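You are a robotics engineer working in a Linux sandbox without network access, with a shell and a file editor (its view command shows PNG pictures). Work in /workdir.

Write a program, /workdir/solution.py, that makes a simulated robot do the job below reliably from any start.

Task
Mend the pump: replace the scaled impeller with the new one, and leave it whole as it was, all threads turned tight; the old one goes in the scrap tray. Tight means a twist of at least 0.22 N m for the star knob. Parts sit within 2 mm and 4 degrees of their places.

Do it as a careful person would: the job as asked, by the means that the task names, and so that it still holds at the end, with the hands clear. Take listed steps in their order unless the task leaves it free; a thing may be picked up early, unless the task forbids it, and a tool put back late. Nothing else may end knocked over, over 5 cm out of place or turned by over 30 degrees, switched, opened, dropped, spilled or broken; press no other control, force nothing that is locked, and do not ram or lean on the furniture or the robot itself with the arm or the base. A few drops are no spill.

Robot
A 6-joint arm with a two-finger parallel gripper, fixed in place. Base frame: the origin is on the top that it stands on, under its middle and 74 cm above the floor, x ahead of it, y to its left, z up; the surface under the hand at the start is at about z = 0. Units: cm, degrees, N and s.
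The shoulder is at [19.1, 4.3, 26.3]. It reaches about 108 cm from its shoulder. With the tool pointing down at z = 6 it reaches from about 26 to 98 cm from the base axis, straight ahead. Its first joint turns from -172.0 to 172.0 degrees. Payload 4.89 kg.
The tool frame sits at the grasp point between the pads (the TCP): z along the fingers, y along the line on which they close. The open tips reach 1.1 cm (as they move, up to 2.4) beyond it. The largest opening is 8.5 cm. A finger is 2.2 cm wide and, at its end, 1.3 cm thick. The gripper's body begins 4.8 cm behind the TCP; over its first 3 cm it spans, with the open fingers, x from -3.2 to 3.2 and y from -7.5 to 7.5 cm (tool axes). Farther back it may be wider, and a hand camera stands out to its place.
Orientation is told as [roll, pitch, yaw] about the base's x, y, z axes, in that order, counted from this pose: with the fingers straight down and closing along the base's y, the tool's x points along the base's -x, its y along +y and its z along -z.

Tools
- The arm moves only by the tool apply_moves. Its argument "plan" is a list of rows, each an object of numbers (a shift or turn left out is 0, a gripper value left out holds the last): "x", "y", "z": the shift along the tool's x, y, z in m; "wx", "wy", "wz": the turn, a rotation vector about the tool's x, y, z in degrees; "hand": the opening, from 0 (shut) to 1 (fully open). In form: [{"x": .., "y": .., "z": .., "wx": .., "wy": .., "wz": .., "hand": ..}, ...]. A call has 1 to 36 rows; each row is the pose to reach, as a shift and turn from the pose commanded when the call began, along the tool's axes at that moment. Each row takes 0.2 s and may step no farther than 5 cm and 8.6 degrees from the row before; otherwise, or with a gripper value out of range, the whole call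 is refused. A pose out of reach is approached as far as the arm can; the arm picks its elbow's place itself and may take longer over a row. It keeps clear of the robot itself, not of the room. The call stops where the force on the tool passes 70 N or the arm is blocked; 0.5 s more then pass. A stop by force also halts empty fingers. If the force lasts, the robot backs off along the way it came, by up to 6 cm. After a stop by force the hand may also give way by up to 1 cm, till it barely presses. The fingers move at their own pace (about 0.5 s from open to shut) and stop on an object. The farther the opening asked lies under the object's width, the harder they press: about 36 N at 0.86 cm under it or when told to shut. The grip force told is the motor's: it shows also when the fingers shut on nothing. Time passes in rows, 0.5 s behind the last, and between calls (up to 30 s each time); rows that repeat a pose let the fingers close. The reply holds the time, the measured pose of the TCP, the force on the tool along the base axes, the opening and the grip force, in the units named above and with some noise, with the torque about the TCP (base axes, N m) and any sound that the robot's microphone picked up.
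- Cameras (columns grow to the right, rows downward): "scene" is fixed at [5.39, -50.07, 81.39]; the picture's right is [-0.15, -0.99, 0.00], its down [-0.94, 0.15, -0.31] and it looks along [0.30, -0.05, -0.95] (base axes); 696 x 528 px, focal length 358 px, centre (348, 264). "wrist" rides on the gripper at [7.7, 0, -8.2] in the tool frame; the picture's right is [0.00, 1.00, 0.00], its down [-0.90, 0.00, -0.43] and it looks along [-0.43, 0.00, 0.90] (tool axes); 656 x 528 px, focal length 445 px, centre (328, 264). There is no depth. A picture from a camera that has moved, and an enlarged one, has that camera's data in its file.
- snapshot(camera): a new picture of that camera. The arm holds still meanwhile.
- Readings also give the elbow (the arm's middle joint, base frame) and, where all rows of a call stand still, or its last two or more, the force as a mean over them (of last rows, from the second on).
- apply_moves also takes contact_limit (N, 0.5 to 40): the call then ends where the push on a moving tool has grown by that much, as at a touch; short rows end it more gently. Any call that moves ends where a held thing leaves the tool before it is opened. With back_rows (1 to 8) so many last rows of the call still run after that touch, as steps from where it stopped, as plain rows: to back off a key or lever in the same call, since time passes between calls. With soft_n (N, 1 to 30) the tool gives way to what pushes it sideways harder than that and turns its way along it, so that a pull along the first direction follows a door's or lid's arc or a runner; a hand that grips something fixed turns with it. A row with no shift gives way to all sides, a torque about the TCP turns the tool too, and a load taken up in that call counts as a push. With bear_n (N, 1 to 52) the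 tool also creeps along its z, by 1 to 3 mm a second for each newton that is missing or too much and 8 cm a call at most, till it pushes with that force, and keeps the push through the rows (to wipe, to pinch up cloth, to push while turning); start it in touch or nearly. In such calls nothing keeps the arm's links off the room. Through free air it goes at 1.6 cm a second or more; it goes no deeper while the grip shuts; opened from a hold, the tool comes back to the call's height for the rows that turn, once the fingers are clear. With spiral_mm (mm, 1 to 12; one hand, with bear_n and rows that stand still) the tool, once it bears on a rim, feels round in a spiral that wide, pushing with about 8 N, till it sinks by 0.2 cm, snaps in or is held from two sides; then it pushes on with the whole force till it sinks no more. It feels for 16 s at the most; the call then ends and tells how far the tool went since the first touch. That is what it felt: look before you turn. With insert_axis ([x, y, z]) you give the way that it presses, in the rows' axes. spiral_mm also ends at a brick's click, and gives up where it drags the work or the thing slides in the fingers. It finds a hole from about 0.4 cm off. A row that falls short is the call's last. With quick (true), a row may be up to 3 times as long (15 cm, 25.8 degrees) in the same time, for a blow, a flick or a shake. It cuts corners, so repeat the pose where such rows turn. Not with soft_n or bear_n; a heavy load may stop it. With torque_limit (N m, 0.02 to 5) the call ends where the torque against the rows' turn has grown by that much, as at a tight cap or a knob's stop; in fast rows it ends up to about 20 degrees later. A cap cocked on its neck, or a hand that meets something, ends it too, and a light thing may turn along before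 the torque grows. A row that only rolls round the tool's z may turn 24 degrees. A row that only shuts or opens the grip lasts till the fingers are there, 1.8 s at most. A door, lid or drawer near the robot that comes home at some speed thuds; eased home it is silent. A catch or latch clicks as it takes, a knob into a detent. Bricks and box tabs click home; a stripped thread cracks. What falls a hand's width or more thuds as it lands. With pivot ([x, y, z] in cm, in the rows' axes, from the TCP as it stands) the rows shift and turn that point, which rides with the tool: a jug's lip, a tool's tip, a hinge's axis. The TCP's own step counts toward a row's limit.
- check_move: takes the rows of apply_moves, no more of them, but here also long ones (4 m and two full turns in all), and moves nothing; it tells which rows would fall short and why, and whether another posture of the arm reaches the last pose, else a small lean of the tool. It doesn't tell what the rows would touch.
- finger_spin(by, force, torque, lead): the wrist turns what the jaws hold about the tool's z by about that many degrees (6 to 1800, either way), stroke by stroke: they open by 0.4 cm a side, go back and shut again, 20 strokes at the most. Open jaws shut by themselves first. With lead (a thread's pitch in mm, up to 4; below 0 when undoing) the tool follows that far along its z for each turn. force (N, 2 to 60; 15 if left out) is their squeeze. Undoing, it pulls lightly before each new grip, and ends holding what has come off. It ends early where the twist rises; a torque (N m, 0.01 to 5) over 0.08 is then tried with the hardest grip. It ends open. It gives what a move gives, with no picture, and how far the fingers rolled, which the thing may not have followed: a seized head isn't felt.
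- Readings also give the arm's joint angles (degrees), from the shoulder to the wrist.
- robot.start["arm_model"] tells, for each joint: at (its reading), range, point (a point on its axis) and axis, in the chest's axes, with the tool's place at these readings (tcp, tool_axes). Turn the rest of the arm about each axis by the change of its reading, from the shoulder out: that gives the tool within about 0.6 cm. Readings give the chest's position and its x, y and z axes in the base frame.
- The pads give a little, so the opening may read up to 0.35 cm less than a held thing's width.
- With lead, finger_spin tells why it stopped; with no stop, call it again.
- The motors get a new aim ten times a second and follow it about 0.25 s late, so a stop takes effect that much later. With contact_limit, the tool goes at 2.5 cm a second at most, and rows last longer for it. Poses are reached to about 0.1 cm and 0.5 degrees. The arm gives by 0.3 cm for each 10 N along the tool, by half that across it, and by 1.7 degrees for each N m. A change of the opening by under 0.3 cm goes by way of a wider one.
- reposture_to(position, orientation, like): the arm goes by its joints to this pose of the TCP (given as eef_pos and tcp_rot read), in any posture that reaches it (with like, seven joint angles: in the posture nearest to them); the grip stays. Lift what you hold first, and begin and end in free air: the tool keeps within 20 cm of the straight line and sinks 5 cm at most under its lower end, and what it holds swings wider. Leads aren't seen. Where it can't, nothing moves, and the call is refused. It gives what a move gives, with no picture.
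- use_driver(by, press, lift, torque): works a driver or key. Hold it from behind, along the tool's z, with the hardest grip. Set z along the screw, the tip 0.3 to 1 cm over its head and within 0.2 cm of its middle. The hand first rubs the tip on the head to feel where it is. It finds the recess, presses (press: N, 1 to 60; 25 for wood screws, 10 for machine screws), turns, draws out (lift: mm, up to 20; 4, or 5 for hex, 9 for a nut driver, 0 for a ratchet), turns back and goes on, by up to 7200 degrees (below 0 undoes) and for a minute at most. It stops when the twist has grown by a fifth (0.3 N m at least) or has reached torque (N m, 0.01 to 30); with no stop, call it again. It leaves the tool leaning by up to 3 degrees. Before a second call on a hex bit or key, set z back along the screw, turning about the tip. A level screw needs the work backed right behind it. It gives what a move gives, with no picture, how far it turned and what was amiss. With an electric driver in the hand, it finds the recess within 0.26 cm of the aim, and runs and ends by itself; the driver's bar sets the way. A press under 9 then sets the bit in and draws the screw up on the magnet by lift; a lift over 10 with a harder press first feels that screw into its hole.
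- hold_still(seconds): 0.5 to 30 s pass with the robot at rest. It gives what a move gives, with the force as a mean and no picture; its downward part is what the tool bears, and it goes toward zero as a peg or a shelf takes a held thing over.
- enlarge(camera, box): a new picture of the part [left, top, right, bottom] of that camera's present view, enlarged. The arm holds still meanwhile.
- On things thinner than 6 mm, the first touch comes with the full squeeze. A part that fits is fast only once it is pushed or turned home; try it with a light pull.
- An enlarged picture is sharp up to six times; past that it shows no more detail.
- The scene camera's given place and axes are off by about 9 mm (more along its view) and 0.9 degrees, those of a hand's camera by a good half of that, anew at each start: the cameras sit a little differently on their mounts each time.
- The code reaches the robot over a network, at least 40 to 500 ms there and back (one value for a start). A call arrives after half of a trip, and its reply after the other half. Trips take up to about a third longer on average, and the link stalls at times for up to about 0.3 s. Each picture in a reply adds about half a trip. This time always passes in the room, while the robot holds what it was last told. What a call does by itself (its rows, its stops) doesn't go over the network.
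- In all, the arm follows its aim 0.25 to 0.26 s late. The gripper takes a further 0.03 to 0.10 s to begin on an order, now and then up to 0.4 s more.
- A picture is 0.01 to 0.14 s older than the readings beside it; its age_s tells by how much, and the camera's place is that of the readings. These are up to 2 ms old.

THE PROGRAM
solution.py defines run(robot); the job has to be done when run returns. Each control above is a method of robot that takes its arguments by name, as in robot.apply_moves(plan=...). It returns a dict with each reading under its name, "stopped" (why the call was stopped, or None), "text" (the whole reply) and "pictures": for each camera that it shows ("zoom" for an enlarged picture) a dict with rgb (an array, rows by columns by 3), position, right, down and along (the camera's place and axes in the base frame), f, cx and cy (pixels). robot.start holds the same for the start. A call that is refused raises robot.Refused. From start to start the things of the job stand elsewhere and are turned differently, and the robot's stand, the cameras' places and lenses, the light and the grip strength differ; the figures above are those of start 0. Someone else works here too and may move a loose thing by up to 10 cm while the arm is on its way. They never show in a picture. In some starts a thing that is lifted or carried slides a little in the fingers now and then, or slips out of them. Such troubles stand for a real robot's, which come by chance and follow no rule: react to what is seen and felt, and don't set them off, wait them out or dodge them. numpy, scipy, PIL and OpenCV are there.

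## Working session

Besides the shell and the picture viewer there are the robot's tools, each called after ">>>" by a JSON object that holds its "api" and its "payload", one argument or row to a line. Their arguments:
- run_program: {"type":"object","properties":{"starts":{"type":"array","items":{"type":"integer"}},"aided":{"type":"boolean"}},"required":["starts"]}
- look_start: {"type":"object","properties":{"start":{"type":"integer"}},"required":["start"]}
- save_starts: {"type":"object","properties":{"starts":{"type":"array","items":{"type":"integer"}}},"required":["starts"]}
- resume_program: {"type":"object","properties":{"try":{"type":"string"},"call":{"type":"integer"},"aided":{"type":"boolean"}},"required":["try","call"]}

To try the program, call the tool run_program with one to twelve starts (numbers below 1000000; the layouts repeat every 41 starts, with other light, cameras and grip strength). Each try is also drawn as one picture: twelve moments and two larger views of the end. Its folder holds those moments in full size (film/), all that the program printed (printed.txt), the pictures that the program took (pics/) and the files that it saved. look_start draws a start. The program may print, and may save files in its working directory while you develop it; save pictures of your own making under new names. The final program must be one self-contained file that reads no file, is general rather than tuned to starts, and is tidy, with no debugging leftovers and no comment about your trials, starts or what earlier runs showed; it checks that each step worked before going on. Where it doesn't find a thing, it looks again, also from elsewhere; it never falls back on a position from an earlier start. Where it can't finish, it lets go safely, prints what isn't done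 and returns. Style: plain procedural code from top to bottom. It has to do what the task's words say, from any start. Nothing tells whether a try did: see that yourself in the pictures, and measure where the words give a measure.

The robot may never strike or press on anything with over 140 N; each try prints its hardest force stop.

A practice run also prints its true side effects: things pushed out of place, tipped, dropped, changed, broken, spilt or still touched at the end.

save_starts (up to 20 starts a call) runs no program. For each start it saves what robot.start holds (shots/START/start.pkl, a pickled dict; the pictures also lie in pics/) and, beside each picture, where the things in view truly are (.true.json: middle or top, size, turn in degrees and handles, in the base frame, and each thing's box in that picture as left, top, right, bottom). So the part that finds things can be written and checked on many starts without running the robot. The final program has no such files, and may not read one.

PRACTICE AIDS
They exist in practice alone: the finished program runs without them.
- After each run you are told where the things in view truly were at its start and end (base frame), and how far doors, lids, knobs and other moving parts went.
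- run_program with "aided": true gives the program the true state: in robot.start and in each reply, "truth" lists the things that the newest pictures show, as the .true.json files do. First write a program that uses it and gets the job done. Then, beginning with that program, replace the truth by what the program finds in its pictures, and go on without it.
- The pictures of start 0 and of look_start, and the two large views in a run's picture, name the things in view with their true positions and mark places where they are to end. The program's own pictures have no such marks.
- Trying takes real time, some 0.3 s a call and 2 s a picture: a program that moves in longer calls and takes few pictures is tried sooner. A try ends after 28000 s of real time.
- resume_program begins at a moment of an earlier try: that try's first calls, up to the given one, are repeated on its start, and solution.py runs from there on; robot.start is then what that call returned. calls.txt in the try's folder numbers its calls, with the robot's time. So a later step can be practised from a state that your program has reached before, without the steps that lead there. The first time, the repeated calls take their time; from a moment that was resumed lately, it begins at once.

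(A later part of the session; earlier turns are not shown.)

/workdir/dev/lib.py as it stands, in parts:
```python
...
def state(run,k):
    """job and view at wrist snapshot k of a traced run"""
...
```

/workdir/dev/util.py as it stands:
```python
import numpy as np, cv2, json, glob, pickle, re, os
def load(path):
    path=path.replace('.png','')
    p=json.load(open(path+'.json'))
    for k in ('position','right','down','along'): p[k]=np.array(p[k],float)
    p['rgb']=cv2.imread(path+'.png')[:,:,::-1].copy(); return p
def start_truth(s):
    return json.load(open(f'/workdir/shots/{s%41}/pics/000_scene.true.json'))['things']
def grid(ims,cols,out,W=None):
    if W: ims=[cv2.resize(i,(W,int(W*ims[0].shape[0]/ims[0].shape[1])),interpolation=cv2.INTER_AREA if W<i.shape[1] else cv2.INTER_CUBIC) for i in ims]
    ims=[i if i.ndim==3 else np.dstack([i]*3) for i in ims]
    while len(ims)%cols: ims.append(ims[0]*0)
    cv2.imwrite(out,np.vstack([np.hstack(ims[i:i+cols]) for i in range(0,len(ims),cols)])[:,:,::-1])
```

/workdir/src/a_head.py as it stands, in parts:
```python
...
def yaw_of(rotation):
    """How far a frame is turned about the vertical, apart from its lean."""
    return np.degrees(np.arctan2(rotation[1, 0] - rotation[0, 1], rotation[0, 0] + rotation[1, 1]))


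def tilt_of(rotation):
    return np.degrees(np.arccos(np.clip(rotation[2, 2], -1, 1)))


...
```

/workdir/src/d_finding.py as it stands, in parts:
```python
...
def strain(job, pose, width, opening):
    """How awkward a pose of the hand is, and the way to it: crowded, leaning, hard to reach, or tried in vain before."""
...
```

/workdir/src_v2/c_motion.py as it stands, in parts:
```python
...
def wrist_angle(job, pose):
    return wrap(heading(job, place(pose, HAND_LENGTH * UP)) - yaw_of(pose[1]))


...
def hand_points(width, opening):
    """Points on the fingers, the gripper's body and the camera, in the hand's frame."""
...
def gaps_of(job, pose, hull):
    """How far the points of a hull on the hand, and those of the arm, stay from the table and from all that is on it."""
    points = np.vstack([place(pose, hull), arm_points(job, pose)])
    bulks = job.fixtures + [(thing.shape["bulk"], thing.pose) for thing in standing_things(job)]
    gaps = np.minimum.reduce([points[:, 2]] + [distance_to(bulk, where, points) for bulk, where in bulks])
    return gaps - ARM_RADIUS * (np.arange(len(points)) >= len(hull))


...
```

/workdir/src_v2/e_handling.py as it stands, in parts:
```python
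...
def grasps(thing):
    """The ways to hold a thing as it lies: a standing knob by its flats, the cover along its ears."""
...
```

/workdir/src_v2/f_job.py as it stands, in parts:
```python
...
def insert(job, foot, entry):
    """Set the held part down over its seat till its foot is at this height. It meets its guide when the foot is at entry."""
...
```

```bash
cd /workdir; dev/L 020_start91 "INJECT star knob row 2" 45 190; echo; dev/L 020_start98 "INJECT" 70 200
```

```text
INJECT star knob row 2 of 13
#55 9  t466 [63.69 18.41 20.57] [-0.1 -0.2 146.1] F [0.5 0.3 -0.2] Tz 0.04 w 0.01 j7 -141.3 heard: thud
TRUE star knob [58.2 6.8] y139.0 t58 z-0.7 ; star knob [66.8 16.1] y38.0 t90 z0.0
#56 1  t467 [63.69 18.41 20.57] [-0.1 -0.2 146.1] F [0.8 0.8 0.1] Tz -0.01 w 4.44 j7 -141.3 
!carry_over RuntimeError('the star knob has slipped out of the fingers')
!park RuntimeError('the star knob has slipped out of the fingers')
!put_aside RuntimeError('the star knob has slipped out of the fingers')
!unscrew RuntimeError('the star knob has slipped out of the fingers')
>unscrew star knob
>find star knob
#57 6  t469 [63.59 18.4 31.98] [0.3 0.1 146.6] F [-0.3 0.1 -0.9] Tz 0.0 w 8.49 j7 -141.6 
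<sightings 5 [[0.90 (57.46 7.67 0.79 y-41.7 t58.2@-41)] [0.62 (59.82 6.91 0.89 y-131.1 t56.4@-172)] [0.62 (60.10 7.09 1.81 y-162.7 t90.5@-163)]]
#59 8  t474 [58.3 6.97 19.98] [-0.1 -0.2 142.9] F [0.5 0.5 0.7] Tz 0.0 w 8.49 j7 -150.1 
<sightings 3 [[0.82 (57.47 7.62 0.83 y-40.8 t58.3@-41)] [0.53 (59.80 7.18 0.91 y-119.4 t56.1@-150)] [0.52 (58.91 6.43 0.10 y23.9 t0.0@-53)]]
<spot star knob 5 -> 0.82 q0.00 pose=(57.47 7.62 0.83 y-40.8 t58.3@-41)
<find star knob -> None q0.00 pose=(57.47 7.62 0.83 y-40.8 t58.3@-41)
>put_aside star knob
>take star knob
<choose_grasp star knob -> G(59.03 7.16 3.12 y126.9 t32.0@74) w3.6 s75 
#61 9  t479 [60.5 12.3 22.33] [26.5 18.5 131.6] F [0.4 0.0 -0.3] Tz 0.01 w 5.78 j7 -112.6 
#62 22 {'cl': 5} t484 [60.56 12.36 11.63] [26.5 18.4 131.2] F [0.7 0.5 0.6] Tz -0.03 w 5.78 j7 -112.1 
<spot star knob 14 -> 0.83 q0.83 pose=(57.38 7.57 0.74 y-41.3 t58.5@-41)
#64 13 {'cl': 5} t488 [59.49 9.08 6.54] [26.5 18.4 131.1] F [0.0 0.3 0.1] Tz 0.01 w 5.78 j7 -115.3 
<refit star knob -> True q0.82 pose=(57.39 7.58 0.78 y-41.4 t58.5@-41)
#66 8 {'cl': 5} t491 [59.15 7.32 3.56] [26.4 18.4 130.6] F [-0.2 -0.4 2.4] Tz 0.04 w 5.78 j7 -116.6 STOP 8: touch
#67 3  t492 [60.86 12.96 12.68] [26.5 18.5 130.7] F [-0.2 0.5 -0.5] Tz -0.01 w 5.78 j7 -111.1 
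<choose_grasp star knob -> G(58.96 7.10 3.06 y126.3 t31.9@73) w3.6 s75 
#68 5  t494 [60.49 12.19 22.34] [27.1 18.3 130.9] F [-0.1 0.3 -0.3] Tz 0.0 w 5.78 j7 -111.8 
#69 22 {'cl': 5} t500 [60.51 12.17 11.49] [27.1 18.3 131.0] F [-0.7 -0.3 -0.1] Tz 0.04 w 5.78 j7 -111.8 
<spot star knob 14 -> 0.86 q0.86 pose=(57.37 7.54 0.73 y-41.4 t58.4@-42)
#71 13 {'cl': 5} t504 [59.61 9.12 6.37] [26.7 18.0 130.3] F [-0.6 0.2 0.2] Tz 0.01 w 5.78 j7 -114.5 
<refit star knob -> True q0.81 pose=(57.40 7.57 0.80 y-41.6 t58.5@-42)
#73 8 {'cl': 5} t506 [59.04 7.38 3.58] [26.6 18.0 130.3] F [-0.6 0.4 1.6] Tz 0.04 w 5.78 j7 -116.3 STOP 8: touch
#74 3  t508 [60.71 12.78 12.99] [26.6 18.1 130.3] F [-0.4 -0.6 0.2] Tz 0.0 w 5.78 j7 -111.0 
<choose_grasp star knob -> G(58.96 7.09 3.09 y126.2 t32.0@73) w3.6 s75 
#75 5  t510 [60.46 12.15 22.36] [26.6 18.4 131.0] F [0.8 0.0 -0.8] Tz 0.01 w 5.78 j7 -112.1 
#76 22 {'cl': 5} t515 [60.54 12.28 11.48] [26.7 18.4 131.0] F [1.5 -0.1 -0.6] Tz 0.01 w 5.78 j7 -111.9 
<spot star knob 14 -> 0.84 q0.84 pose=(57.38 7.53 0.74 y-41.3 t58.4@-41)
#78 13 {'cl': 5} t519 [59.6 9.12 6.34] [26.7 18.5 131.0] F [0.5 0.4 0.3] Tz 0.0 w 5.78 j7 -115.0 
<refit star knob -> True q0.83 pose=(57.41 7.57 0.81 y-41.2 t58.4@-42)
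#80 8 {'cl': 5} t522 [59.14 7.39 3.58] [26.6 18.4 130.5] F [1.1 -0.9 1.3] Tz -0.03 w 5.78 j7 -116.3 STOP 8: touch
#81 3  t523 [60.52 13.05 12.71] [26.7 18.5 130.6] F [-0.1 0.2 0.4] Tz 0.03 w 5.78 j7 -110.7 
<choose_grasp star knob -> G(58.97 7.09 3.10 y126.1 t32.0@73) w3.6 s75 
#82 5  t525 [60.6 12.22 22.31] [26.7 18.4 130.5] F [-0.1 1.2 -0.4] Tz 0.01 w 5.78 j7 -111.5 
#83 22 {'cl': 5} t530 [60.56 12.07 11.62] [26.8 18.4 130.5] F [0.2 -0.2 0.0] Tz 0.01 w 5.78 j7 -111.6 

INJECT star knob row 13 of 21
#59 20  t497 [7.27 -61.17 4.52] [-0.1 -0.1 15.0] F [0.7 -0.8 4.7] Tz -0.01 w 1.42 j7 -116.5 
TRUE star knob [9.0 -60.1] y-166.0 t88 z-0.8
#60 1  t499 [7.27 -61.17 4.52] [0.0 0.0 15.0] F [-0.3 0.3 0.5] Tz -0.01 w 4.52 j7 -116.5 
TRUE star knob [9.1 -60.1] y-168.0 t90 z-0.8
!set_down RuntimeError('the star knob has slipped out of the fingers')
!park RuntimeError('the star knob has slipped out of the fingers')
!put_aside RuntimeError('the star knob has slipped out of the fingers')
!unscrew RuntimeError('the star knob has slipped out of the fingers')
>unscrew star knob
>find star knob
#61 12  t503 [7.36 -61.12 31.59] [0.0 0.0 15.0] F [0.1 0.0 -0.6] Tz -0.01 w 8.51 j7 -116.4 
<sightings 2 [[0.87 (8.81 -58.83 1.72 y-58.3 t89.1@-78)] [0.52 (10.64 -60.55 0.82 y-133.8 t54.2@175)]]
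#63 6  t508 [9.17 -60.15 19.98] [0.1 0.0 20.5] F [-0.2 -0.3 -0.3] Tz -0.02 w 8.51 j7 -120.3 
<sightings 1 [[0.82 (8.78 -58.84 1.77 y-77.4 t90.3@-78)]]
<spot star knob 5 -> 0.82 q0.00 pose=(8.78 -58.84 1.77 y-77.4 t90.3@-78)
<find star knob -> None q0.00 pose=(8.78 -58.84 1.77 y-77.4 t90.3@-78)
>put_aside star knob
>take star knob
<choose_grasp star knob -> G(9.23 -60.90 3.16 y102.4 t0.3@-78) w3.6 s90 
#65 30  t519 [9.15 -60.39 19.87] [-0.2 -0.1 -126.1] F [0.1 0.9 -0.4] Tz 0.01 w 5.78 j7 26.3 
#66 27  t526 [9.31 -60.9 19.83] [0.0 -0.3 102.8] F [-0.4 -0.1 0.6] Tz -0.01 w 5.78 j7 157.7 
#67 14 {'cl': 5} t529 [9.22 -60.93 13.18] [0.0 -0.4 102.3] F [0.6 -0.1 -0.2] Tz -0.01 w 5.78 j7 158.1 
<spot star knob 14 -> 0.91 q0.91 pose=(8.81 -58.78 1.74 y-77.4 t90.2@-78)
#69 13 {'cl': 5} t534 [9.37 -60.76 7.06] [0.0 -0.3 102.3] F [-0.5 0.6 0.8] Tz -0.03 w 5.78 j7 158.2 
<refit star knob -> True q0.84 pose=(8.79 -58.83 1.77 y-77.0 t90.4@-78)
#71 8 {'cl': 5} t537 [9.19 -60.97 3.21] [0.0 -0.4 102.3] F [0.5 0.2 0.4] Tz 0.05 w 5.78 j7 158.1 
<refit star knob -> True q0.77 pose=(8.79 -58.83 1.82 y-77.6 t90.3@-78)
#73 1 {'cl': 8} t539 [9.19 -60.97 3.2] [0.0 -0.3 102.3] F [0.2 -0.6 0.0] Tz 0.01 w 5.78 j7 158.1 
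#74 1  t541 [9.19 -60.97 3.21] [0.0 -0.3 102.3] F [0.2 0.9 0.0] Tz 0.01 w 3.77 j7 158.1 
TRUE star knob [9.0 -60.1] y-168.0 t90 z-0.7
<take_hold star knob 3.60 -> None 
#75 6 {'cl': 15} t543 [9.23 -60.87 5.69] [0.0 -0.3 102.3] F [0.7 0.3 -0.5] Tz 0.01 w 3.77 j7 158.1 
TRUE star knob [9.1 -60.1] y-168.0 t90 z1.8
<check_grip -> True q0.74 grasp=(2.20 -0.01 -1.42 y178.9 t90.0@-180) part=(8.77 -58.71 4.28 y-78.8 t90.3@-78)
<draw_up -> None 
<take -> None 
>park
<parking_place cover -> [11.37 -77.01 0.0] 
<parking_place star knob -> [7.37 -61.01 0.0] 
#77 30  t553 [8.43 -61.15 20.76] [-28.1 -2.4 -154.8] F [0.3 0.4 -0.7] Tz -0.01 w 0.0 j7 64.4 heard: thud | STOP 30: the held thing left the tool; the commanded pose is now the measured one
TRUE star knob [-3.5 -31.8] y119.0 t90 z-0.8
#78 1  t554 [8.43 -61.16 20.77] [-28.1 -2.4 -154.8] F [0.3 -0.1 -0.7] Tz -0.01 w 4.72 j7 64.4 
!carry_over RuntimeError('the star knob has slipped out of the fingers')
!park RuntimeError('the star knob has slipped out of the fingers')
!put_aside RuntimeError('the star knob has slipped out of the fingers')
!unscrew RuntimeError('the star knob has slipped out of the fingers')
>unscrew star knob
>find star knob
#79 11  t558 [6.13 -61.38 31.99] [0.0 0.0 -163.4] F [0.0 0.1 -0.1] Tz 0.02 w 8.49 j7 60.9 
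<sightings 0 []
#81 30  t568 [6.21 -61.49 40.09] [-0.4 -0.2 -22.6] F [-0.6 0.0 0.5] Tz -0.03 w 8.49 j7 -79.8 
#82 5  t570 [6.14 -61.47 40.04] [-0.1 0.3 -12.3] F [0.4 0.1 -0.2] Tz 0.01 w 8.49 j7 -90.0 
<sightings 0 []
#84 30  t592 [6.15 -61.46 39.96] [-0.2 -0.2 -170.8] F [0.3 0.7 -0.3] Tz 0.01 w 8.49 j7 68.4 
#85 8  t595 [6.16 -61.53 39.89] [0.2 0.2 167.7] F [0.2 -0.2 0.3] Tz -0.02 w 8.49 j7 89.7 
<sightings 4 [[0.85 (-4.79 -32.48 1.77 y49.4 t90.2@30)] [0.53 (-2.07 -32.65 1.76 y145.5 t90.0@146)] [0.53 (-3.48 -29.99 1.77 y-62.6 t89.8@-83)]]
#87 21  t601 [-0.67 -46.84 30.27] [0.4 -0.1 -144.8] F [-0.5 0.6 -1.6] Tz 0.0 w 8.49 j7 30.1 out of reach approached as far as the arm can: row 12 (row 12: the arm would meet the robot's body; short by
#88 5  t603 [1.47 -53.56 34.26] [-0.5 -0.2 -165.4] F [0.2 0.4 0.0] Tz -0.01 w 8.49 j7 56.3 
!find RuntimeError('the arm was stopped on its way')
!unscrew RuntimeError('the arm was stopped on its way')
>unscrew star knob
>find star knob
#89 10  t606 [-1.18 -47.77 33.64] [-0.1 0.0 -170.6] F [0.4 -0.6 0.0] Tz 0.01 w 8.49 j7 55.9 out of reach approached as far as the arm can: row 5 (row 5: the arm would meet the robot's body; short by 3
#90 4  t607 [1.66 -53.38 34.25] [-0.5 0.2 -165.5] F [-1.5 0.5 0.0] Tz 0.0 w 8.49 j7 56.4 
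!find RuntimeError('the arm was stopped on its way')
!unscrew RuntimeError('the arm was stopped on its way')
>unscrew star knob
>find star knob
#91 10  t610 [-1.17 -47.57 33.62] [-0.1 -0.1 -170.6] F [0.5 -0.3 -0.4] Tz 0.0 w 8.49 j7 55.9 out of reach approached as far as the arm can: row 5 (row 5: the arm would meet the robot's body; short by 
```

```bash
cd /workdir; grep "choose_grasp" runs/020_start91/log.txt | tail -32 | cut -c1-110 | uniq -c | sed 's/  */ /g' | awk 'NR%3==1'; sed -n 122,142p runs/020_start103/log.txt | cut -c1-260 | grep -v snaps; python - <<'E'
import pickle
d=pickle.load(open('/workdir/shots/0/start.pkl','rb')); print(d['arm_model']['range'])
E
```

```text
 1 <choose_grasp star knob -> G(59.03 7.16 3.12 y126.9 t32.0@74) w3.6 s75 
 1 <choose_grasp star knob -> G(58.97 7.09 3.10 y126.1 t32.0@73) w3.6 s75 
 1 <choose_grasp star knob -> G(58.97 7.09 3.09 y126.4 t31.9@73) w3.6 s75 
 1 <choose_grasp star knob -> G(58.97 7.08 3.12 y126.4 t32.0@73) w3.6 s75 
 1 <choose_grasp star knob -> G(58.99 7.10 3.09 y126.3 t31.9@73) w3.6 s75 
 1 <choose_grasp star knob -> G(58.96 7.08 3.11 y126.0 t32.0@73) w3.6 s75 
 1 <choose_grasp star knob -> G(58.95 7.10 3.10 y126.3 t32.0@73) w3.6 s75 
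 1 <choose_grasp star knob -> G(58.95 7.08 3.10 y126.4 t31.9@73) w3.6 s75 
 1 <choose_grasp star knob -> G(58.95 7.09 3.10 y126.2 t32.0@73) w3.6 s75 
 1 <choose_grasp star knob -> G(59.09 7.08 3.01 y126.5 t32.0@73) w3.6 s75 
        <draw_up -> None 
      <take -> None 
      >park
          <parking_place cover -> [30.38, -28.07, 0.0] 
        <parking_place star knob -> [16.38, -36.07, 0.0] 
          #61 apply 20  t354 [16.58, -35.41, 21.48] [-0.3, -29.9, -104.5] F [0.9, -0.1, 0.5] Tz 0.0 w 3.78 j7 13.4 
      TRUE star knob [16.4, -36.0] y75.0 t1 z18.1
        <carry_over [16.38, -36.07, 0.0] -> (16.38 -36.07 0.00 y-105.3 t0.0@-103) 
        <is_bare [16.38, -36.07, 0.0] 3.00 -> True 
          #63 apply 3  t355 [16.69, -35.47, 16.22] [0.1, -30.0, -105.2] F [-1.3, -0.9, -0.5] Tz 0.01 w 3.78 j7 14.2 out of reach, approached as far as the arm can: row 2 (row 2: the arm would meet the robot's body; short by 0.
      TRUE star knob [16.6, -36.1] y74.0 t1 z12.9
        !set_down RuntimeError('the arm was stopped on its way')
      !park RuntimeError('the arm was stopped on its way')
    !put_aside RuntimeError('the arm was stopped on its way')
  !unscrew RuntimeError('the arm was stopped on its way')
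  #64 apply 6 {'contact_limit': 20} t357 [16.53, -35.49, 18.73] [0.1, -30.0, -105.2] F [-0.9, -0.5, 0.1] Tz 0.04 w 3.78 j7 13.8 
      TRUE star knob [16.4, -36.1] y74.0 t1 z15.4
  >park
      <parking_place cover -> [30.38, -28.07, 0.0] 
    <parking_place star knob -> [16.38, -36.07, 0.0] 
[[-170.0, 170.0], [-95.0, 112.0], [0.0, 0.0], [2.0, 164.0], [-66.0, 273.0], [-170.0, 170.0], [-175.0, 175.0]]
```

```bash
cd /workdir; cat > /tmp/p.py <<'E'
import sys; sys.path.insert(0,'/workdir/dev')
from lib import *
import re
k=int(re.findall(r'wrist w(\d+)',open('/workdir/runs/020_start91/log.txt').read().split('choose_grasp')[1])[0])
job,view=state('020_start91',k); th=job.knobs[1]; job.tried=[]
print(k,job.fixtures[2][1][0],yaw_of(job.fixtures[2][1][1]),[ (t.pose[0],t.lost) for t in job.knobs])
r=[]
for g in grasps(th):
    hull=hand_points(g.width,g.width+2.2); gp=gaps_of(job,g.hand,hull)
    r.append((strain(job,g.hand,g.width,g.width+2.2),g.slant,tilt_of(g.hand[1]),np.degrees(np.arctan2(g.hand[1][1,2],g.hand[1][0,2])),wrist_angle(job,g.hand),gp[:len(hull)].min(),gp[len(hull):].min()))
for x in sorted(r)[:14]: print(np.array(x))
print(len(r), sum(x[0]>1000 for x in r))
E
python /tmp/p.py
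```

```text
21 [36.09  2.57  0.  ] -174.00000000000003 [(array([64.  , 19.63, -0.05]), False), (array([57.47,  7.62,  0.83]), False)]
[  12.22   75.     32.03   73.59 -120.79   -0.95    0.36]
[  19.26   60.     25.73   45.03 -122.58   -0.74   -2.08]
[  19.58   90.     42.53   91.48 -119.47   -1.08   -0.77]
[  37.3    45.     26.81   10.81 -124.39   -0.8    -4.3 ]
[  39.46   90.     31.69  139.18 -136.6    -0.8    -4.32]
[ 45.33 -15.    45.72 -30.4   53.34  -1.1   -3.15]
[  45.66   15.     45.72  -30.4  -126.66   -1.1    -3.15]
[  45.93   75.     16.69  139.18 -141.67   -0.71   -5.34]
[  51.58   45.     47.76   15.   -101.09   -1.83    2.2 ]
[ 54.8   30.    48.11  -5.25 -99.82  -1.86  -0.36]
[ 54.98 -30.    48.11  -5.25  80.18  -1.86  -0.36]
[  55.05   60.     50.87   34.39 -102.61   -1.98    4.8 ]
[  56.7    30.     34.57  -14.68 -125.84   -1.     -4.01]
[ 56.79 -30.    34.57 -14.68  54.16  -1.    -4.01]
39 6
```

```bash
cd /workdir; ls; wc -l src/*; cat dev/build.sh
```

```text
dev
pics
runs
shots
solution.py
src
src_v1
src_v2
start0
  202 src/a_head.py
  313 src/b_vision.py
  202 src/c_motion.py
  254 src/d_finding.py
  187 src/e_handling.py
  241 src/f_job.py
 1399 total
#!/bin/bash
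cd /workdir
if [ "$1" = final ]; then cat src/*.py > solution.py; else cat src/*.py $1 dev/trace.py > solution.py; fi
python -m pyflakes solution.py 2>/dev/null || python -c "import ast;ast.parse(open('/workdir/solution.py').read())"
```

```bash
cd /workdir; cat src/a_head.py src/b_*.py
```

```text
"""Mend the spa pump: take it apart, swap the impeller, and build it up again.

Lengths are in cm and angles in degrees. A pose is a pair (position, rotation matrix).
The hand's frame lies at the TCP and is level with the base frame when the fingers point down:
they close along its y, and the camera stands out towards its -x.
"""
from contextlib import suppress
from types import SimpleNamespace

import cv2
import numpy as np
from scipy.ndimage import distance_transform_edt
from scipy.optimize import least_squares
from scipy.spatial.transform import Rotation

UP = np.array([0.0, 0.0, 1.0])
LEVEL = np.eye(3)


# ---------------------------------------------------------------- geometry

def turn(vector):
    return Rotation.from_rotvec(vector, degrees=True).as_matrix()


def turn_of(rotation):
    return Rotation.from_matrix(rotation).as_rotvec(degrees=True)


def yawed(angle):
    return turn([0, 0, angle])


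def yaw_of(rotation):
    """How far a frame is turned about the vertical, apart from its lean."""
    return np.degrees(np.arctan2(rotation[1, 0] - rotation[0, 1], rotation[0, 0] + rotation[1, 1]))


def tilt_of(rotation):
    return np.degrees(np.arccos(np.clip(rotation[2, 2], -1, 1)))


def angle_between(first, second):
    return np.linalg.norm(turn_of(first.T @ second))


def unit(vector):
    return vector / max(np.linalg.norm(vector), 1e-9)


def wrap(angle, period=360):
    return (angle + period / 2) % period - period / 2


def ramp(values, low, high):
    return np.clip((values - low) / (high - low), 0, 1).astype(np.float32)


def at_height(point, z):
    return np.array([point[0], point[1], z], float)


def apart(a, b):
    """Level distance between points."""
    return np.linalg.norm(np.asarray(a)[..., :2] - np.asarray(b)[..., :2], axis=-1)


def place(pose, points):
    return np.asarray(points, float) @ pose[1].T + pose[0]


def compose(first, second):
    return place(first, second[0]), first[1] @ second[1]


def inverse(pose):
    return -pose[0] @ pose[1], pose[1].T


def raised(pose, height):
    return pose[0] + height * UP, pose[1]


def backed(pose, distance):
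    """A pose drawn back along its own z."""
    return place(pose, distance * UP), pose[1]


def box_corners(xs, ys, zs):
    return np.array([[x, y, z] for x in xs for y in ys for z in zs], float)


# ---------------------------------------------------------------- the things

def rim(z, radius, x=0.0, lobes=0.0, count=72):
    angle = np.arange(count) * 2 * np.pi / count
    radius = radius * (1 + lobes * np.cos(6 * angle))
    return np.c_[x + radius * np.sin(angle), radius * np.cos(angle), np.full(count, z)]


def drum(low, high, radius, x=0.0, lobes=0.0):
    return [rim(low, radius, x, lobes), rim(high, radius, x, lobes)]


def oblong(z, length, width):
    ring = rim(z, 1.0)
    ring[:, :2] *= [length / 2, width / 2] / np.linalg.norm(ring[:, :2], 40, axis=1, keepdims=True)
    return ring


# Each shape stands on z = 0.
#   contrast: by how much its colours stand out from their surroundings at the least;
#   solids: pairs of rims that make up its outline; lines: rims that show on its top or its foot;
#   bulk: upright cylinders (x, y, radius, low, high) that it fills; repeat: the turn after which it looks the same;
#   rests: the tilts at which it can lie; hold: the height of the TCP when it is taken straight from above;
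#   grips: where else it can be taken (height, width, and the slants of the hand against its axis).
KNOB = dict(
    name="star knob", colours=["dark"], contrast=0.7, height=2.7, radius=1.9, repeat=60, width=3.5, hold=2.8,
    solids=np.array([drum(0, 1.55, 0.93), drum(1.55, 2.45, 1.73, lobes=0.09),
                     [rim(2.45, 1.73, lobes=0.09), rim(2.7, 1.54, lobes=0.09)]]),
    lines=[rim(2.7, 1.54, lobes=0.09), rim(0, 0.9, count=36)],
    bulk=[(0, 0, 0.95, 0, 1.55), (0, 0, 1.8, 1.55, 2.7)], rests=(0, 56, 90, 180),
    grips=[(2.1, 3.6, (-30, -15, 15, 30, 45, 60, 75, 90, 105)), (-0.1, 1.85, (135, 145, 180))])
COVER = dict(
    name="cover", colours=["grey"], contrast=0.4, height=5.0, radius=7.8, repeat=180, width=4.45, hold=4.6,
    solids=np.array([drum(0, 0.7, 4.0), drum(0.7, 1.3, 5.3), drum(1.3, 4.85, 2.25)]
                    + [drum(0.7, 1.4, radius, side * x) for side in (-1, 1) for radius, x in ((0.9, 5.5), (1.2, 6.6))]),
    lines=[rim(5.0, 1.6), rim(5.0, 2.1), rim(1.4, 0.38, 6.6, count=24), rim(1.4, 0.38, -6.6, count=24)],
    bulk=[(0, 0, 5.3, 0, 1.3), (0, 0, 2.25, 1.3, 5), (-6.6, 0, 1.3, 0.7, 1.4), (6.6, 0, 1.3, 0.7, 1.4)], rests=(0,),
    grips=[(3.9, 4.45, (-30, -15, 15, 30))])
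IMPELLER = dict(
    name="new impeller", colours=["blue", "dark"], contrast=0.4, height=7.0, radius=3.5, repeat=0, width=2.2, hold=7.4,
    solids=np.array([drum(0, 3.8, 1.5), drum(3.85, 4.0, 3.47), drum(4.0, 6.9, 1.1)]),
    lines=[rim(7.0, 1.02), rim(7.0, 0.39, count=24), rim(0, 1.45)],
    bulk=[(0, 0, 1.5, 0, 3.8), (0, 0, 3.5, 3.8, 4.7), (0, 0, 1.1, 4.7, 7)], rests=(0, 62, 130),
    grips=[(6.5, 2.2, (-30, -15, 15, 30, 45, 60, 75)), (1.5, 3.0, (85, 100, 115, 130, 145, 160, 180))])
SCALED = dict(IMPELLER, name="scaled impeller", colours=["tan", "dark"])
TRAY = dict(
    name="scrap tray", colours=["red"], contrast=0.4, height=3.5, radius=8.5, repeat=180,
    solids=np.array([[oblong(0, 12.8, 10.8), oblong(0.5, 13.8, 11.8)], [oblong(0.5, 13.8, 11.8), oblong(3.3, 13.8, 11.8)]]),
    lines=[], bulk=[(x, y, 0.4, 0, 3.5) for x, y, _ in oblong(0, 13.4, 11.4)[::2]], rests=(0,))
BARE_COVER = dict(COVER, solids=COVER["solids"][1:3], lines=COVER["lines"][:2])
TRAY_FLOOR, TRAY_INSIDE = 0.4, (6.7, 5.7)

# The leaflet leans back on its stand, with the wall behind it. Its frame lies in the middle of its lower edge.
LEAFLET_WIDTH = 42
LEAFLET_BULK = [(x, y, 1.5, 0, min(26.5, 2 * y)) for x in np.arange(-21, 22, 3.0) for y in np.arange(1.5, 19, 2.5)]
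WALL_BULK = [(0, 534, 500, 0, 200)]

# The robot's own stand, and the pole of the scene camera on it.
STAND_BULK = [(1.5, -5.5, 21, 0, 10), (-9, -17, 4, 0, 200)]

# The pump: the height of each part's foot when it is in place, its studs, and the bulk of its body.
IMPELLER_SEAT, COVER_SEAT, KNOB_SEAT = 5.9, 10.6, 12.0
STUD_X, STUD_TOP, PUMP_DECK, PUMP_TOP, PUMP_RADIUS = 6.6, 13.0, 11.3, 15.6, 9.5
THREAD_START, PITCH, TIGHT = 12.6, 1.0, 0.35
OUTLET_BULK = [(2 * side, y * side, 1.4, 8.8, 11) for side in (-1, 1) for y in (5.3, 6.3, 7.3)]
PUMP_BULK = ([(0, 0, 5.3, 0, 9.6)] + [(x, y, 0.6, 9.6, PUMP_DECK) for x, y, _ in rim(0, 4.7, count=24)]
             + [(x, 0, 1.6, 9.5, PUMP_DECK) for x in (-STUD_X, STUD_X)]
             + [(x, 0, 0.3, PUMP_DECK, STUD_TOP) for x in (-STUD_X, STUD_X)])

# The hand: the tool's axes and the camera in the hand's frame, and how far it may lean.
TOOL_AXES = np.diag([-1.0, 1.0, -1.0])
CAMERA_AT = np.array([-7.7, 0.0, 8.3])
CAMERA_AXES = np.array([[0, 1, 0], [0.9026, 0, 0.4305], [0.4305, 0, -0.9026]])
WIDEST, MOST_LEAN, APPROACH = 8.5, 55, 10

# The arm: its reach from the shoulder to the forearm's end, and the room that its links need.
# The wrist: its steps from there sideways, ahead and down to the TCP, and how far it may turn.
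ARM_LENGTH, ARM_RADIUS = 81.0, 7.0
WRIST_OFFSET, WRIST_LENGTH, HAND_LENGTH, WRIST_RANGE = 13.3, 10.0, 24.2, 160

# The share of an outline that has to lie on edges for a thing to count as seen, as seen well, and beyond doubt.
PUMP_MATCH, PART_MATCH, GOOD_MATCH, SURE_MATCH = 0.45, 0.5, 0.63, 0.75


def tip_reach(opening):
    """How far the finger tips reach beyond the TCP at this opening."""
    return np.sqrt(5.7 ** 2 - (opening / 2 - 0.63) ** 2) - 3.3


def middle(shape, pose):
    return place(pose, shape["height"] / 2 * UP)


def lowest(shape, pose):
    return place(pose, shape["solids"])[..., 2].min()


def resting(shape, rotation, point):
    """The pose in which a shape, so turned, has its middle over a point and its lowest part at that point's height."""
    pose = (np.zeros(3), rotation)
    return point - at_height(middle(shape, pose), lowest(shape, pose)), rotation


def distance_to(bulk, pose, points):
    """How far each point lies outside a bulk; below 0 inside it."""
    x, y, radius, low, high = np.array(bulk).T
    local = place(inverse(pose), points)[..., None]
    beside = np.hypot(local[..., 0, :] - x, local[..., 1, :] - y) - radius
    beyond = np.maximum(low - local[..., 2, :], local[..., 2, :] - high)
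    return np.where(np.minimum(beside, beyond) > 0, np.hypot(beside, beyond), np.maximum(beside, beyond)).min(-1)


# ---------------------------------------------------------------- pictures

def colour_maps(rgb):
    """How much each pixel looks like each material. The wooden top serves as the colour reference."""
    logs = np.log(cv2.GaussianBlur(rgb.astype(np.float32), (0, 0), 0.8) + 6)
    warm, yellow, light = logs[..., 0] - logs[..., 1], logs[..., 1] - logs[..., 2], logs[..., 1]
    wood = (warm > 0.04) & (warm < 0.34) & (yellow > 0.22) & (yellow < 0.48) & (light > 4.3)
    if wood.mean() > 0.02:
        warm = warm - np.median(warm[wood]) + 0.17
        yellow = yellow - np.median(yellow[wood]) + 0.30
    light = light - (np.median(light[wood]) if wood.mean() > 0.02 else 5.0)
    neutral = ramp(warm + yellow, 0.36, 0.22) * ramp(warm + yellow, -0.3, -0.15)
    woody = ramp(abs(warm - 0.18), 0.14, 0.09) * ramp(yellow, 0.15, 0.22)
    black = ramp(light, -1.1, -1.5) * ramp(warm, 0.5, 0.3) * ramp(warm + yellow, -0.5, -0.3)
    return dict(wood=woody * ramp(light, -1.0, -0.7),
                tan=ramp(warm, 0.4, 0.3) * ramp(yellow, 0.12, 0.22) * ramp(light, -0.1, -0.35),
                grey=neutral * ramp(light, -0.65, -0.3),
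                dark=np.maximum(neutral * ramp(light, -0.03, -0.28), black),
                blue=ramp(warm + yellow, -0.25, -0.45) * ramp(warm, -0.03, -0.1),
                red=ramp(warm, 0.42, 0.6))


def camera_of(picture, mount):
    """The camera's place and axes, corrected by a shift and a turn in its own frame."""
    u, _, v = np.linalg.svd(np.array([picture["right"], picture["down"], picture["along"]], float))
    axes = u @ v
    return dict(origin=np.asarray(picture["position"], float) + mount[:3] @ axes, axes=turn(mount[3:]) @ axes,
                f=picture["f"], centre=np.array([picture["cx"], picture["cy"]]) - 0.5)


def project(camera, points):
    local = (points - camera["origin"]) @ camera["axes"].T
    return camera["centre"] + camera["f"] * local[..., :2] / np.maximum(local[..., 2:], 0.5)


def hide(view, points):
    """Leave out of a view what lies behind these points."""
    pixels = np.clip(project(view, points.reshape(-1, 3)), -4000, 4000)
    cv2.fillConvexPoly(view["clear"], cv2.convexHull(pixels.round().astype(np.int32)), 0)


def view_of(picture, mount=np.zeros(6), opening=None):
    """A picture made ready for measuring. With an opening it is the hand's, and the fingers are left out."""
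    rgb = np.asarray(picture["rgb"])
    view = dict(camera_of(picture, mount), **colour_maps(rgb), picture=picture,
                smooth=cv2.GaussianBlur(rgb.astype(np.float32), (0, 0), 0.6), clear=np.zeros(rgb.shape[:2], np.float32))
    view["clear"][3:-3, 3:-3] = 1
    if opening is not None:
        given = camera_of(picture, np.zeros(6))
        rotation = given["axes"].T @ CAMERA_AXES
        view["hand"] = (given["origin"] - rotation @ CAMERA_AT, rotation)
        tip, inner = -tip_reach(opening), opening / 2
        for side in (-1, 1):
            finger = box_corners((-1.15, 1.15), side * np.array([inner - 0.08, inner + 1.4]), (tip - 0.1, tip + 5.0))
            link = box_corners((-1.5, 1.5), side * np.array([inner + 0.2, inner + 3.9]), (tip + 4.1, 4.5))
            hide(view, place(view["hand"], finger))
            hide(view, place(view["hand"], link))
    return view


def sample(image, pixels):
    """Values of an image at (column, row) positions; 0 outside of it."""
    flat = np.asarray(pixels, np.float32).reshape(len(pixels), -1, 2)
    values = cv2.remap(image, flat[..., 0], flat[..., 1], cv2.INTER_LINEAR, borderMode=cv2.BORDER_CONSTANT)
    return values.reshape(pixels.shape[:-1] + image.shape[2:])


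def silhouette(flat_solids, size):
    """The area that solids cover, given their rims in pixels."""
    mask = np.zeros(size, np.uint8)
    for low, high in np.round(np.clip(flat_solids, -4000, 4000) * 16).astype(np.int32):
        for cap in (low, high):
            cv2.fillPoly(mask, [cap], 1, shift=4)
        for quad in np.stack([low, np.roll(low, 3, 0), np.roll(high, 3, 0), high], 1)[::3]:
            cv2.fillConvexPoly(mask, quad, 1, shift=4)
    return mask.astype(np.float32)


# ---------------------------------------------------------------- fine fit on edges

def outline(view, shape, pose):
    """Points of the shape (in its own frame) that show as edges, with their normals in the picture."""
    mask = silhouette(project(view, place(pose, shape["solids"])), view["clear"].shape)
    eye = place(inverse(pose), view["origin"])
    points, tangents = [], []
    for low, high in shape["solids"]:
        along = np.roll(low, -1, 0) - np.roll(low, 1, 0)
        facing = (np.cross(high - low, along) * (eye - low)).sum(1) > 0
        for ring, cap_facing in ((low, eye[2] < low[0, 2]), (high, eye[2] > high[0, 2])):
            points.append(ring[facing != cap_facing])
            tangents.append(along[facing != cap_facing])
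        for i in np.flatnonzero(facing != np.roll(facing, 1)):
            shares = np.linspace(0, 1, int((high[0, 2] - low[0, 2]) / 0.2) + 2)[1:-1, None]
            points.append(low[i] + shares * (high[i] - low[i]))
            tangents.append(np.tile(high[i] - low[i], (len(shares), 1)))
    contour = sum(map(len, points))
    for ring in shape["lines"]:
        if (eye[2] - ring[0, 2]) * (1 if ring[0, 2] else -1) > 0.3 * np.linalg.norm(eye - ring.mean(0)):
            points.append(ring)
            tangents.append(np.roll(ring, -1, 0) - np.roll(ring, 1, 0))
    points, tangents = np.vstack(points), np.vstack(tangents)
    pixels = project(view, place(pose, points))
    along = project(view, place(pose, points + 0.01 * tangents)) - pixels
    normals = np.c_[-along[:, 1], along[:, 0]] / np.maximum(np.linalg.norm(along, axis=1, keepdims=True), 1e-9)
    covered = np.minimum(sample(mask, pixels + 2 * normals), sample(mask, pixels - 2 * normals)) > 0.5
    keep = (~covered | (np.arange(len(points)) >= contour)) & (sample(view["clear"], pixels) > 0.9)
    return points[keep], normals[keep]


def edges_near(view, pixels, normals, reach):
    """The best edge within reach pixels along each normal, and whether there is one."""
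    steps = np.arange(-reach - 1.0, reach + 1.1, 0.5)
    across = pixels[:, None] + steps[:, None] * normals[:, None]
    along = np.c_[normals[:, 1], -normals[:, 0]][:, None]
    profile = sum(sample(view["smooth"], across + k * along) for k in (-1, 0, 1)) / 3
    slope = np.linalg.norm(profile[:, 2:] - profile[:, :-2], axis=2) / np.sqrt(profile[:, 1:-1].mean(2) + 20)
    before, here, after = slope[:, :-2], slope[:, 1:-1], slope[:, 2:]
    strength = (here >= before) * (here > after) * here * (sample(view["clear"], across[:, 2:-2]) > 0.9)
    best = (np.sqrt(strength) * np.exp(-0.5 * (steps[2:-2] / reach) ** 2)).argmax(1)
    a, b, c, found = (values[np.arange(len(pixels)), best] for values in (before, here, after, strength))
    offset = steps[2:-2][best] + np.clip(0.25 * (a - c) / np.minimum(a - 2 * b + c, -1e-6), -0.5, 0.5)
    return pixels + offset[:, None] * normals, found > 0.35


def nudged(pose, shape, change):
    """A pose after a shift and a turn about the shape's upper middle."""
    pivot = place(pose, [0, 0, 0.7 * shape["height"]])
    rotation = turn(change[3:])
    return pivot + change[:3] + rotation @ (pose[0] - pivot), rotation @ pose[1]


def fit(view, shape, pose, freedom, reaches=(10, 7, 5, 3, 2, 2)):
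    """Refine a pose on the picture's edges; freedom tells how far it may be off along and about each base axis.

    Gives the share of the outline that lies on edges, and the pose."""
    change, stiffness, quality = np.zeros(6), np.asarray(freedom, float) ** -2, 0.0
    for reach in reaches:
        points, normals = outline(view, shape, nudged(pose, shape, change))
        if len(points) < 25:
            return 0.0, pose

        def pixels(values):
            return project(view, place(nudged(pose, shape, values), points))

        targets, found = edges_near(view, pixels(change), normals, reach)
        here = pixels(change)
        slopes = np.array([((pixels(change + step) - here) * normals).sum(1) for step in 0.01 * np.eye(6)]).T / 0.01
        for scale in (reach / 2, reach / 3, reach / 4):
            misses = ((targets - pixels(change)) * normals).sum(1)
            weighted = slopes.T * found / (1 + (misses / scale) ** 2) / (2 + reach)
            change += np.linalg.solve(weighted @ slopes + np.diag(stiffness), weighted @ misses - stiffness * change)
        quality = np.mean(found & (abs(((targets - pixels(change)) * normals).sum(1)) < 1.0))
    return quality, nudged(pose, shape, change)


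def best_of(results):
    """The best of several (quality, pose)."""
    return max(results, key=lambda result: result[0], default=(0.0, None))


def fit_resting(view, shape, pose, slack=1.0, lift=0.2, tip=0.1):
    """Fit a shape that may be off by slack sideways, by lift in height and by tip in tilt. A knob may have any spin."""
    freedom = (slack, slack, lift, tip, tip, 20 if shape["repeat"] or tilt_of(pose[1]) > 10 else 0.1)
    return best_of(fit(view, shape, (pose[0], pose[1] @ yawed(spin)), freedom)
                   for spin in ((0, 20, 40) if shape["repeat"] == 60 else (0,)))


def all_colours(view, shape):
    """How much each pixel looks like the shape; its first colour counts double."""
    return (view[shape["colours"][0]] + np.maximum.reduce([view[colour] for colour in shape["colours"]])) / 2


def margin_of(mask, width):
    return cv2.dilate(mask, cv2.getStructuringElement(cv2.MORPH_ELLIPSE, (2 * width + 1,) * 2)) - mask


def contrast_of(view, shape, pose):
    """How much of a shape's visible area has its colours, and how much more than of the margin round it."""
    area = silhouette(project(view, place(pose, shape["solids"])), view["clear"].shape)
    margin = margin_of(area, int(min(20, 0.4 * view["f"] / np.linalg.norm(pose[0] - view["origin"]))) + 1)
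    inside, around = ((all_colours(view, shape) * mask * view["clear"]).sum() / max((mask * view["clear"]).sum(), 1)
                      for mask in (area, margin))
    return inside, inside - around


# ---------------------------------------------------------------- coarse search on a level grid

def level_grid(centre, radius, cell):
    steps = np.arange(-round(radius / cell), round(radius / cell) + 1) * cell
    x, y = np.meshgrid(centre[0] + steps, centre[1] + steps)
    return np.dstack([x, y, np.zeros_like(x)])


def plan_of(view, colour, grid, z):
    """A colour map laid flat on the level z, where the picture shows that level at all, and z."""
    pixels = project(view, grid + z * UP)
    seen = sample(view["clear"], pixels)
    return sample(colour, pixels) * seen, seen, z


def match(view, plan, solids, centre, cell):
    """For each cell of a plan: how well solids, shifted there from the centre, fill that colour and stand out."""
    rays = solids - view["origin"]
    flat = (view["origin"] + rays * (plan[2] - view["origin"][2]) / rays[..., 2:] - centre)[..., :2] / cell
    band = int(np.clip(round(0.8 / cell), 1, 4))
    half = int(min(np.abs(flat).max(), 20 / cell)) + band + 2
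    inside = silhouette(flat + half, (2 * half + 1, 2 * half + 1))
    means = []
    for kernel in (inside, margin_of(inside, band)):
        colour, seen = (cv2.filter2D(layer, -1, kernel / max(kernel.sum(), 1), borderType=cv2.BORDER_CONSTANT)
                        for layer in plan[:2])
        means.append(colour / np.maximum(seen, 0.7))
    return means[0] - 0.7 * means[1]


def peaks(scores, rotations, grid, z, count, spacing):
    """The best (score, pose) that lie well apart, from one map of scores for each rotation."""
    score, found = scores.max(0), []
    for _ in range(count):
        row, column = np.unravel_index(score.argmax(), score.shape)
        found.append((score[row, column], (at_height(grid[row, column], z), rotations[scores[:, row, column].argmax()])))
        score[apart(grid, grid[row, column]) < spacing] = -9
    return found


def search_pump(view, centre, radius, cell, count=1):
    """Likely poses of the cover on the whole pump: grey between two dark knobs, with wood around."""
    grid = level_grid(centre, radius + 14, cell)
    grey, dark = plan_of(view, view["grey"], grid, 12.5), plan_of(view, view["dark"], grid, 14.2)
    wood, seen = (cv2.blur(layer, (round(24 / cell),) * 2) for layer in plan_of(view, view["wood"], grid, 6.0)[:2])
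    rotations, scores = [yawed(yaw) for yaw in range(0, 180, 6)], []
    for rotation in rotations:
        pose = (at_height(centre, COVER_SEAT), rotation)
        cover = match(view, grey, place(pose, COVER["solids"]), pose[0], cell)
        knobs = [match(view, dark, place(pose, [drum(2.9, 4.1, 1.7, x)]), pose[0], cell) for x in (-STUD_X, STUD_X)]
        scores.append(np.minimum.reduce([cover + 0.1] + knobs) + (cover + sum(knobs)) / 3)
    scores = np.array(scores) * ramp(wood / np.maximum(seen, 0.3), 0.1, 0.35) * (apart(grid, centre) <= radius)
    return peaks(scores, rotations, grid, COVER_SEAT, count, 10)


def search_leaflet(views, grid):
    """The (score, pose) of the leaflet's lower edge: paper behind it, and wood before it and at both its ends."""
    contrast, seen = np.sum([plan_of(view, view["grey"] - view["wood"], grid, 0)[:2] for view in views], axis=0)
    rotations, scores = [yawed(yaw) for yaw in range(0, 360, 3)], []
    for rotation in rotations:
        along, behind, _ = np.moveaxis(level_grid((0, 0), LEAFLET_WIDTH / 2 + 5, 1.0) @ rotation, 2, 0)
        sheet = (abs(along) < LEAFLET_WIDTH / 2) & (abs(behind - 1.5) < 1.5)
        border = (abs(along) < LEAFLET_WIDTH / 2 + 4) & (abs(behind) < 3) & ~sheet
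        scores.append(cv2.filter2D(contrast / np.maximum(seen, 1), -1, sheet / sheet.sum() - border / border.sum()))
    return peaks(np.array(scores) / 2, rotations, grid, 0, 1, 1)[0]


def search_turns(view, shape, rotations, centre, radius, cell):
    """A grid round the centre, and for each rotation the scores of the shape when it rests there at that height."""
    grid = level_grid(centre, radius + 1.5 * shape["radius"], cell)
    plan = plan_of(view, all_colours(view, shape), grid, centre[2] + 0.55 * shape["height"])
    scores = [match(view, plan, place(resting(shape, rotation, centre), shape["solids"]), centre, cell)
              for rotation in rotations]
    return grid, np.array(scores) * (apart(grid, centre) <= radius)


def rotations_of(shape, tilts):
    """The turns that look different when a shape rests at these tilts."""
    rotations = []
    for tilt in tilts:
        yaws = range(0, 360, 15) if 0 < tilt < 180 else range(0, 180, 6) if shape["repeat"] == 180 else [0]
        rotations += [yawed(yaw) @ turn([0, tilt, 0]) @ yawed(spin)
                      for yaw in yaws for spin in ((0, 30) if shape is KNOB else (0,))]
    return rotations


def search_patches(view, shape, tilts, centre, radius):
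    """Points at the centre's height over which a patch of the shape's colour and size shows, the best first."""
    rotations, cell = rotations_of(shape, tilts), max(0.2, shape["radius"] / 20, radius / 120)
    rotations = rotations[::1 + len(rotations) // 16]
    grid, scores = search_turns(view, shape, rotations, centre, radius, cell)
    found = peaks(scores, rotations, grid, centre[2], 12, shape["radius"])
    return [point for score, (point, _) in found if score > 0.25]


def search_postures(view, shape, tilts, patch):
    """The poses at these tilts that fill a patch best, each with its axis pointing another way."""
    rotations, radius, poses = rotations_of(shape, tilts), min(2, 0.5 * shape["radius"]), []
    grid, scores = search_turns(view, shape, rotations, patch, radius, shape["radius"] / 22)
    for index in np.argsort(-scores.max((1, 2))):
        score, (point, rotation) = peaks(scores[[index]], [rotations[index]], grid, patch[2], 1, 1)[0]
        if score < 0.25 or len(poses) == 5:
            break
        if all(rotation[:, 2] @ pose[1][:, 2] < 0.9 for pose in poses):
            poses.append(resting(shape, rotation, point))
    return poses


def fit_patch(view, shape, tilts, patch, lift):
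    """The (quality, pose) of each way in which the shape may make this patch, within about lift of its height."""
    found = []
    for guess in search_postures(view, shape, tilts, patch):
        tip = 15 * lift if lift > 0.5 or 10 < tilt_of(guess[1]) < 170 else 0.1
        quality, pose = fit_resting(view, shape, guess, 1, lift, tip)
        if abs(lowest(shape, pose) - patch[2]) < 3.5 * lift:
            found.append((quality - max(0, shape["contrast"] - contrast_of(view, shape, pose)[1]), pose))
    return found


def pump_marks(view, pose):
    """The quality and the top's middle of the cover and of each knob, near a pose of the whole pump."""
    fits = [fit(view, BARE_COVER, pose, (1, 1, 0.7, 0.1, 0.1, 0.1))]
    fits += [fit_resting(view, KNOB, (place((fits[0][1][0], pose[1]), [x, 0, KNOB_SEAT - COVER_SEAT]), LEVEL), 1, 0.3)
             for x in (-STUD_X, STUD_X)]
    return ([quality for quality, _ in fits],
            np.array([place(found, shape["height"] * UP) for (_, found), shape in zip(fits, (COVER, KNOB, KNOB))]))
```

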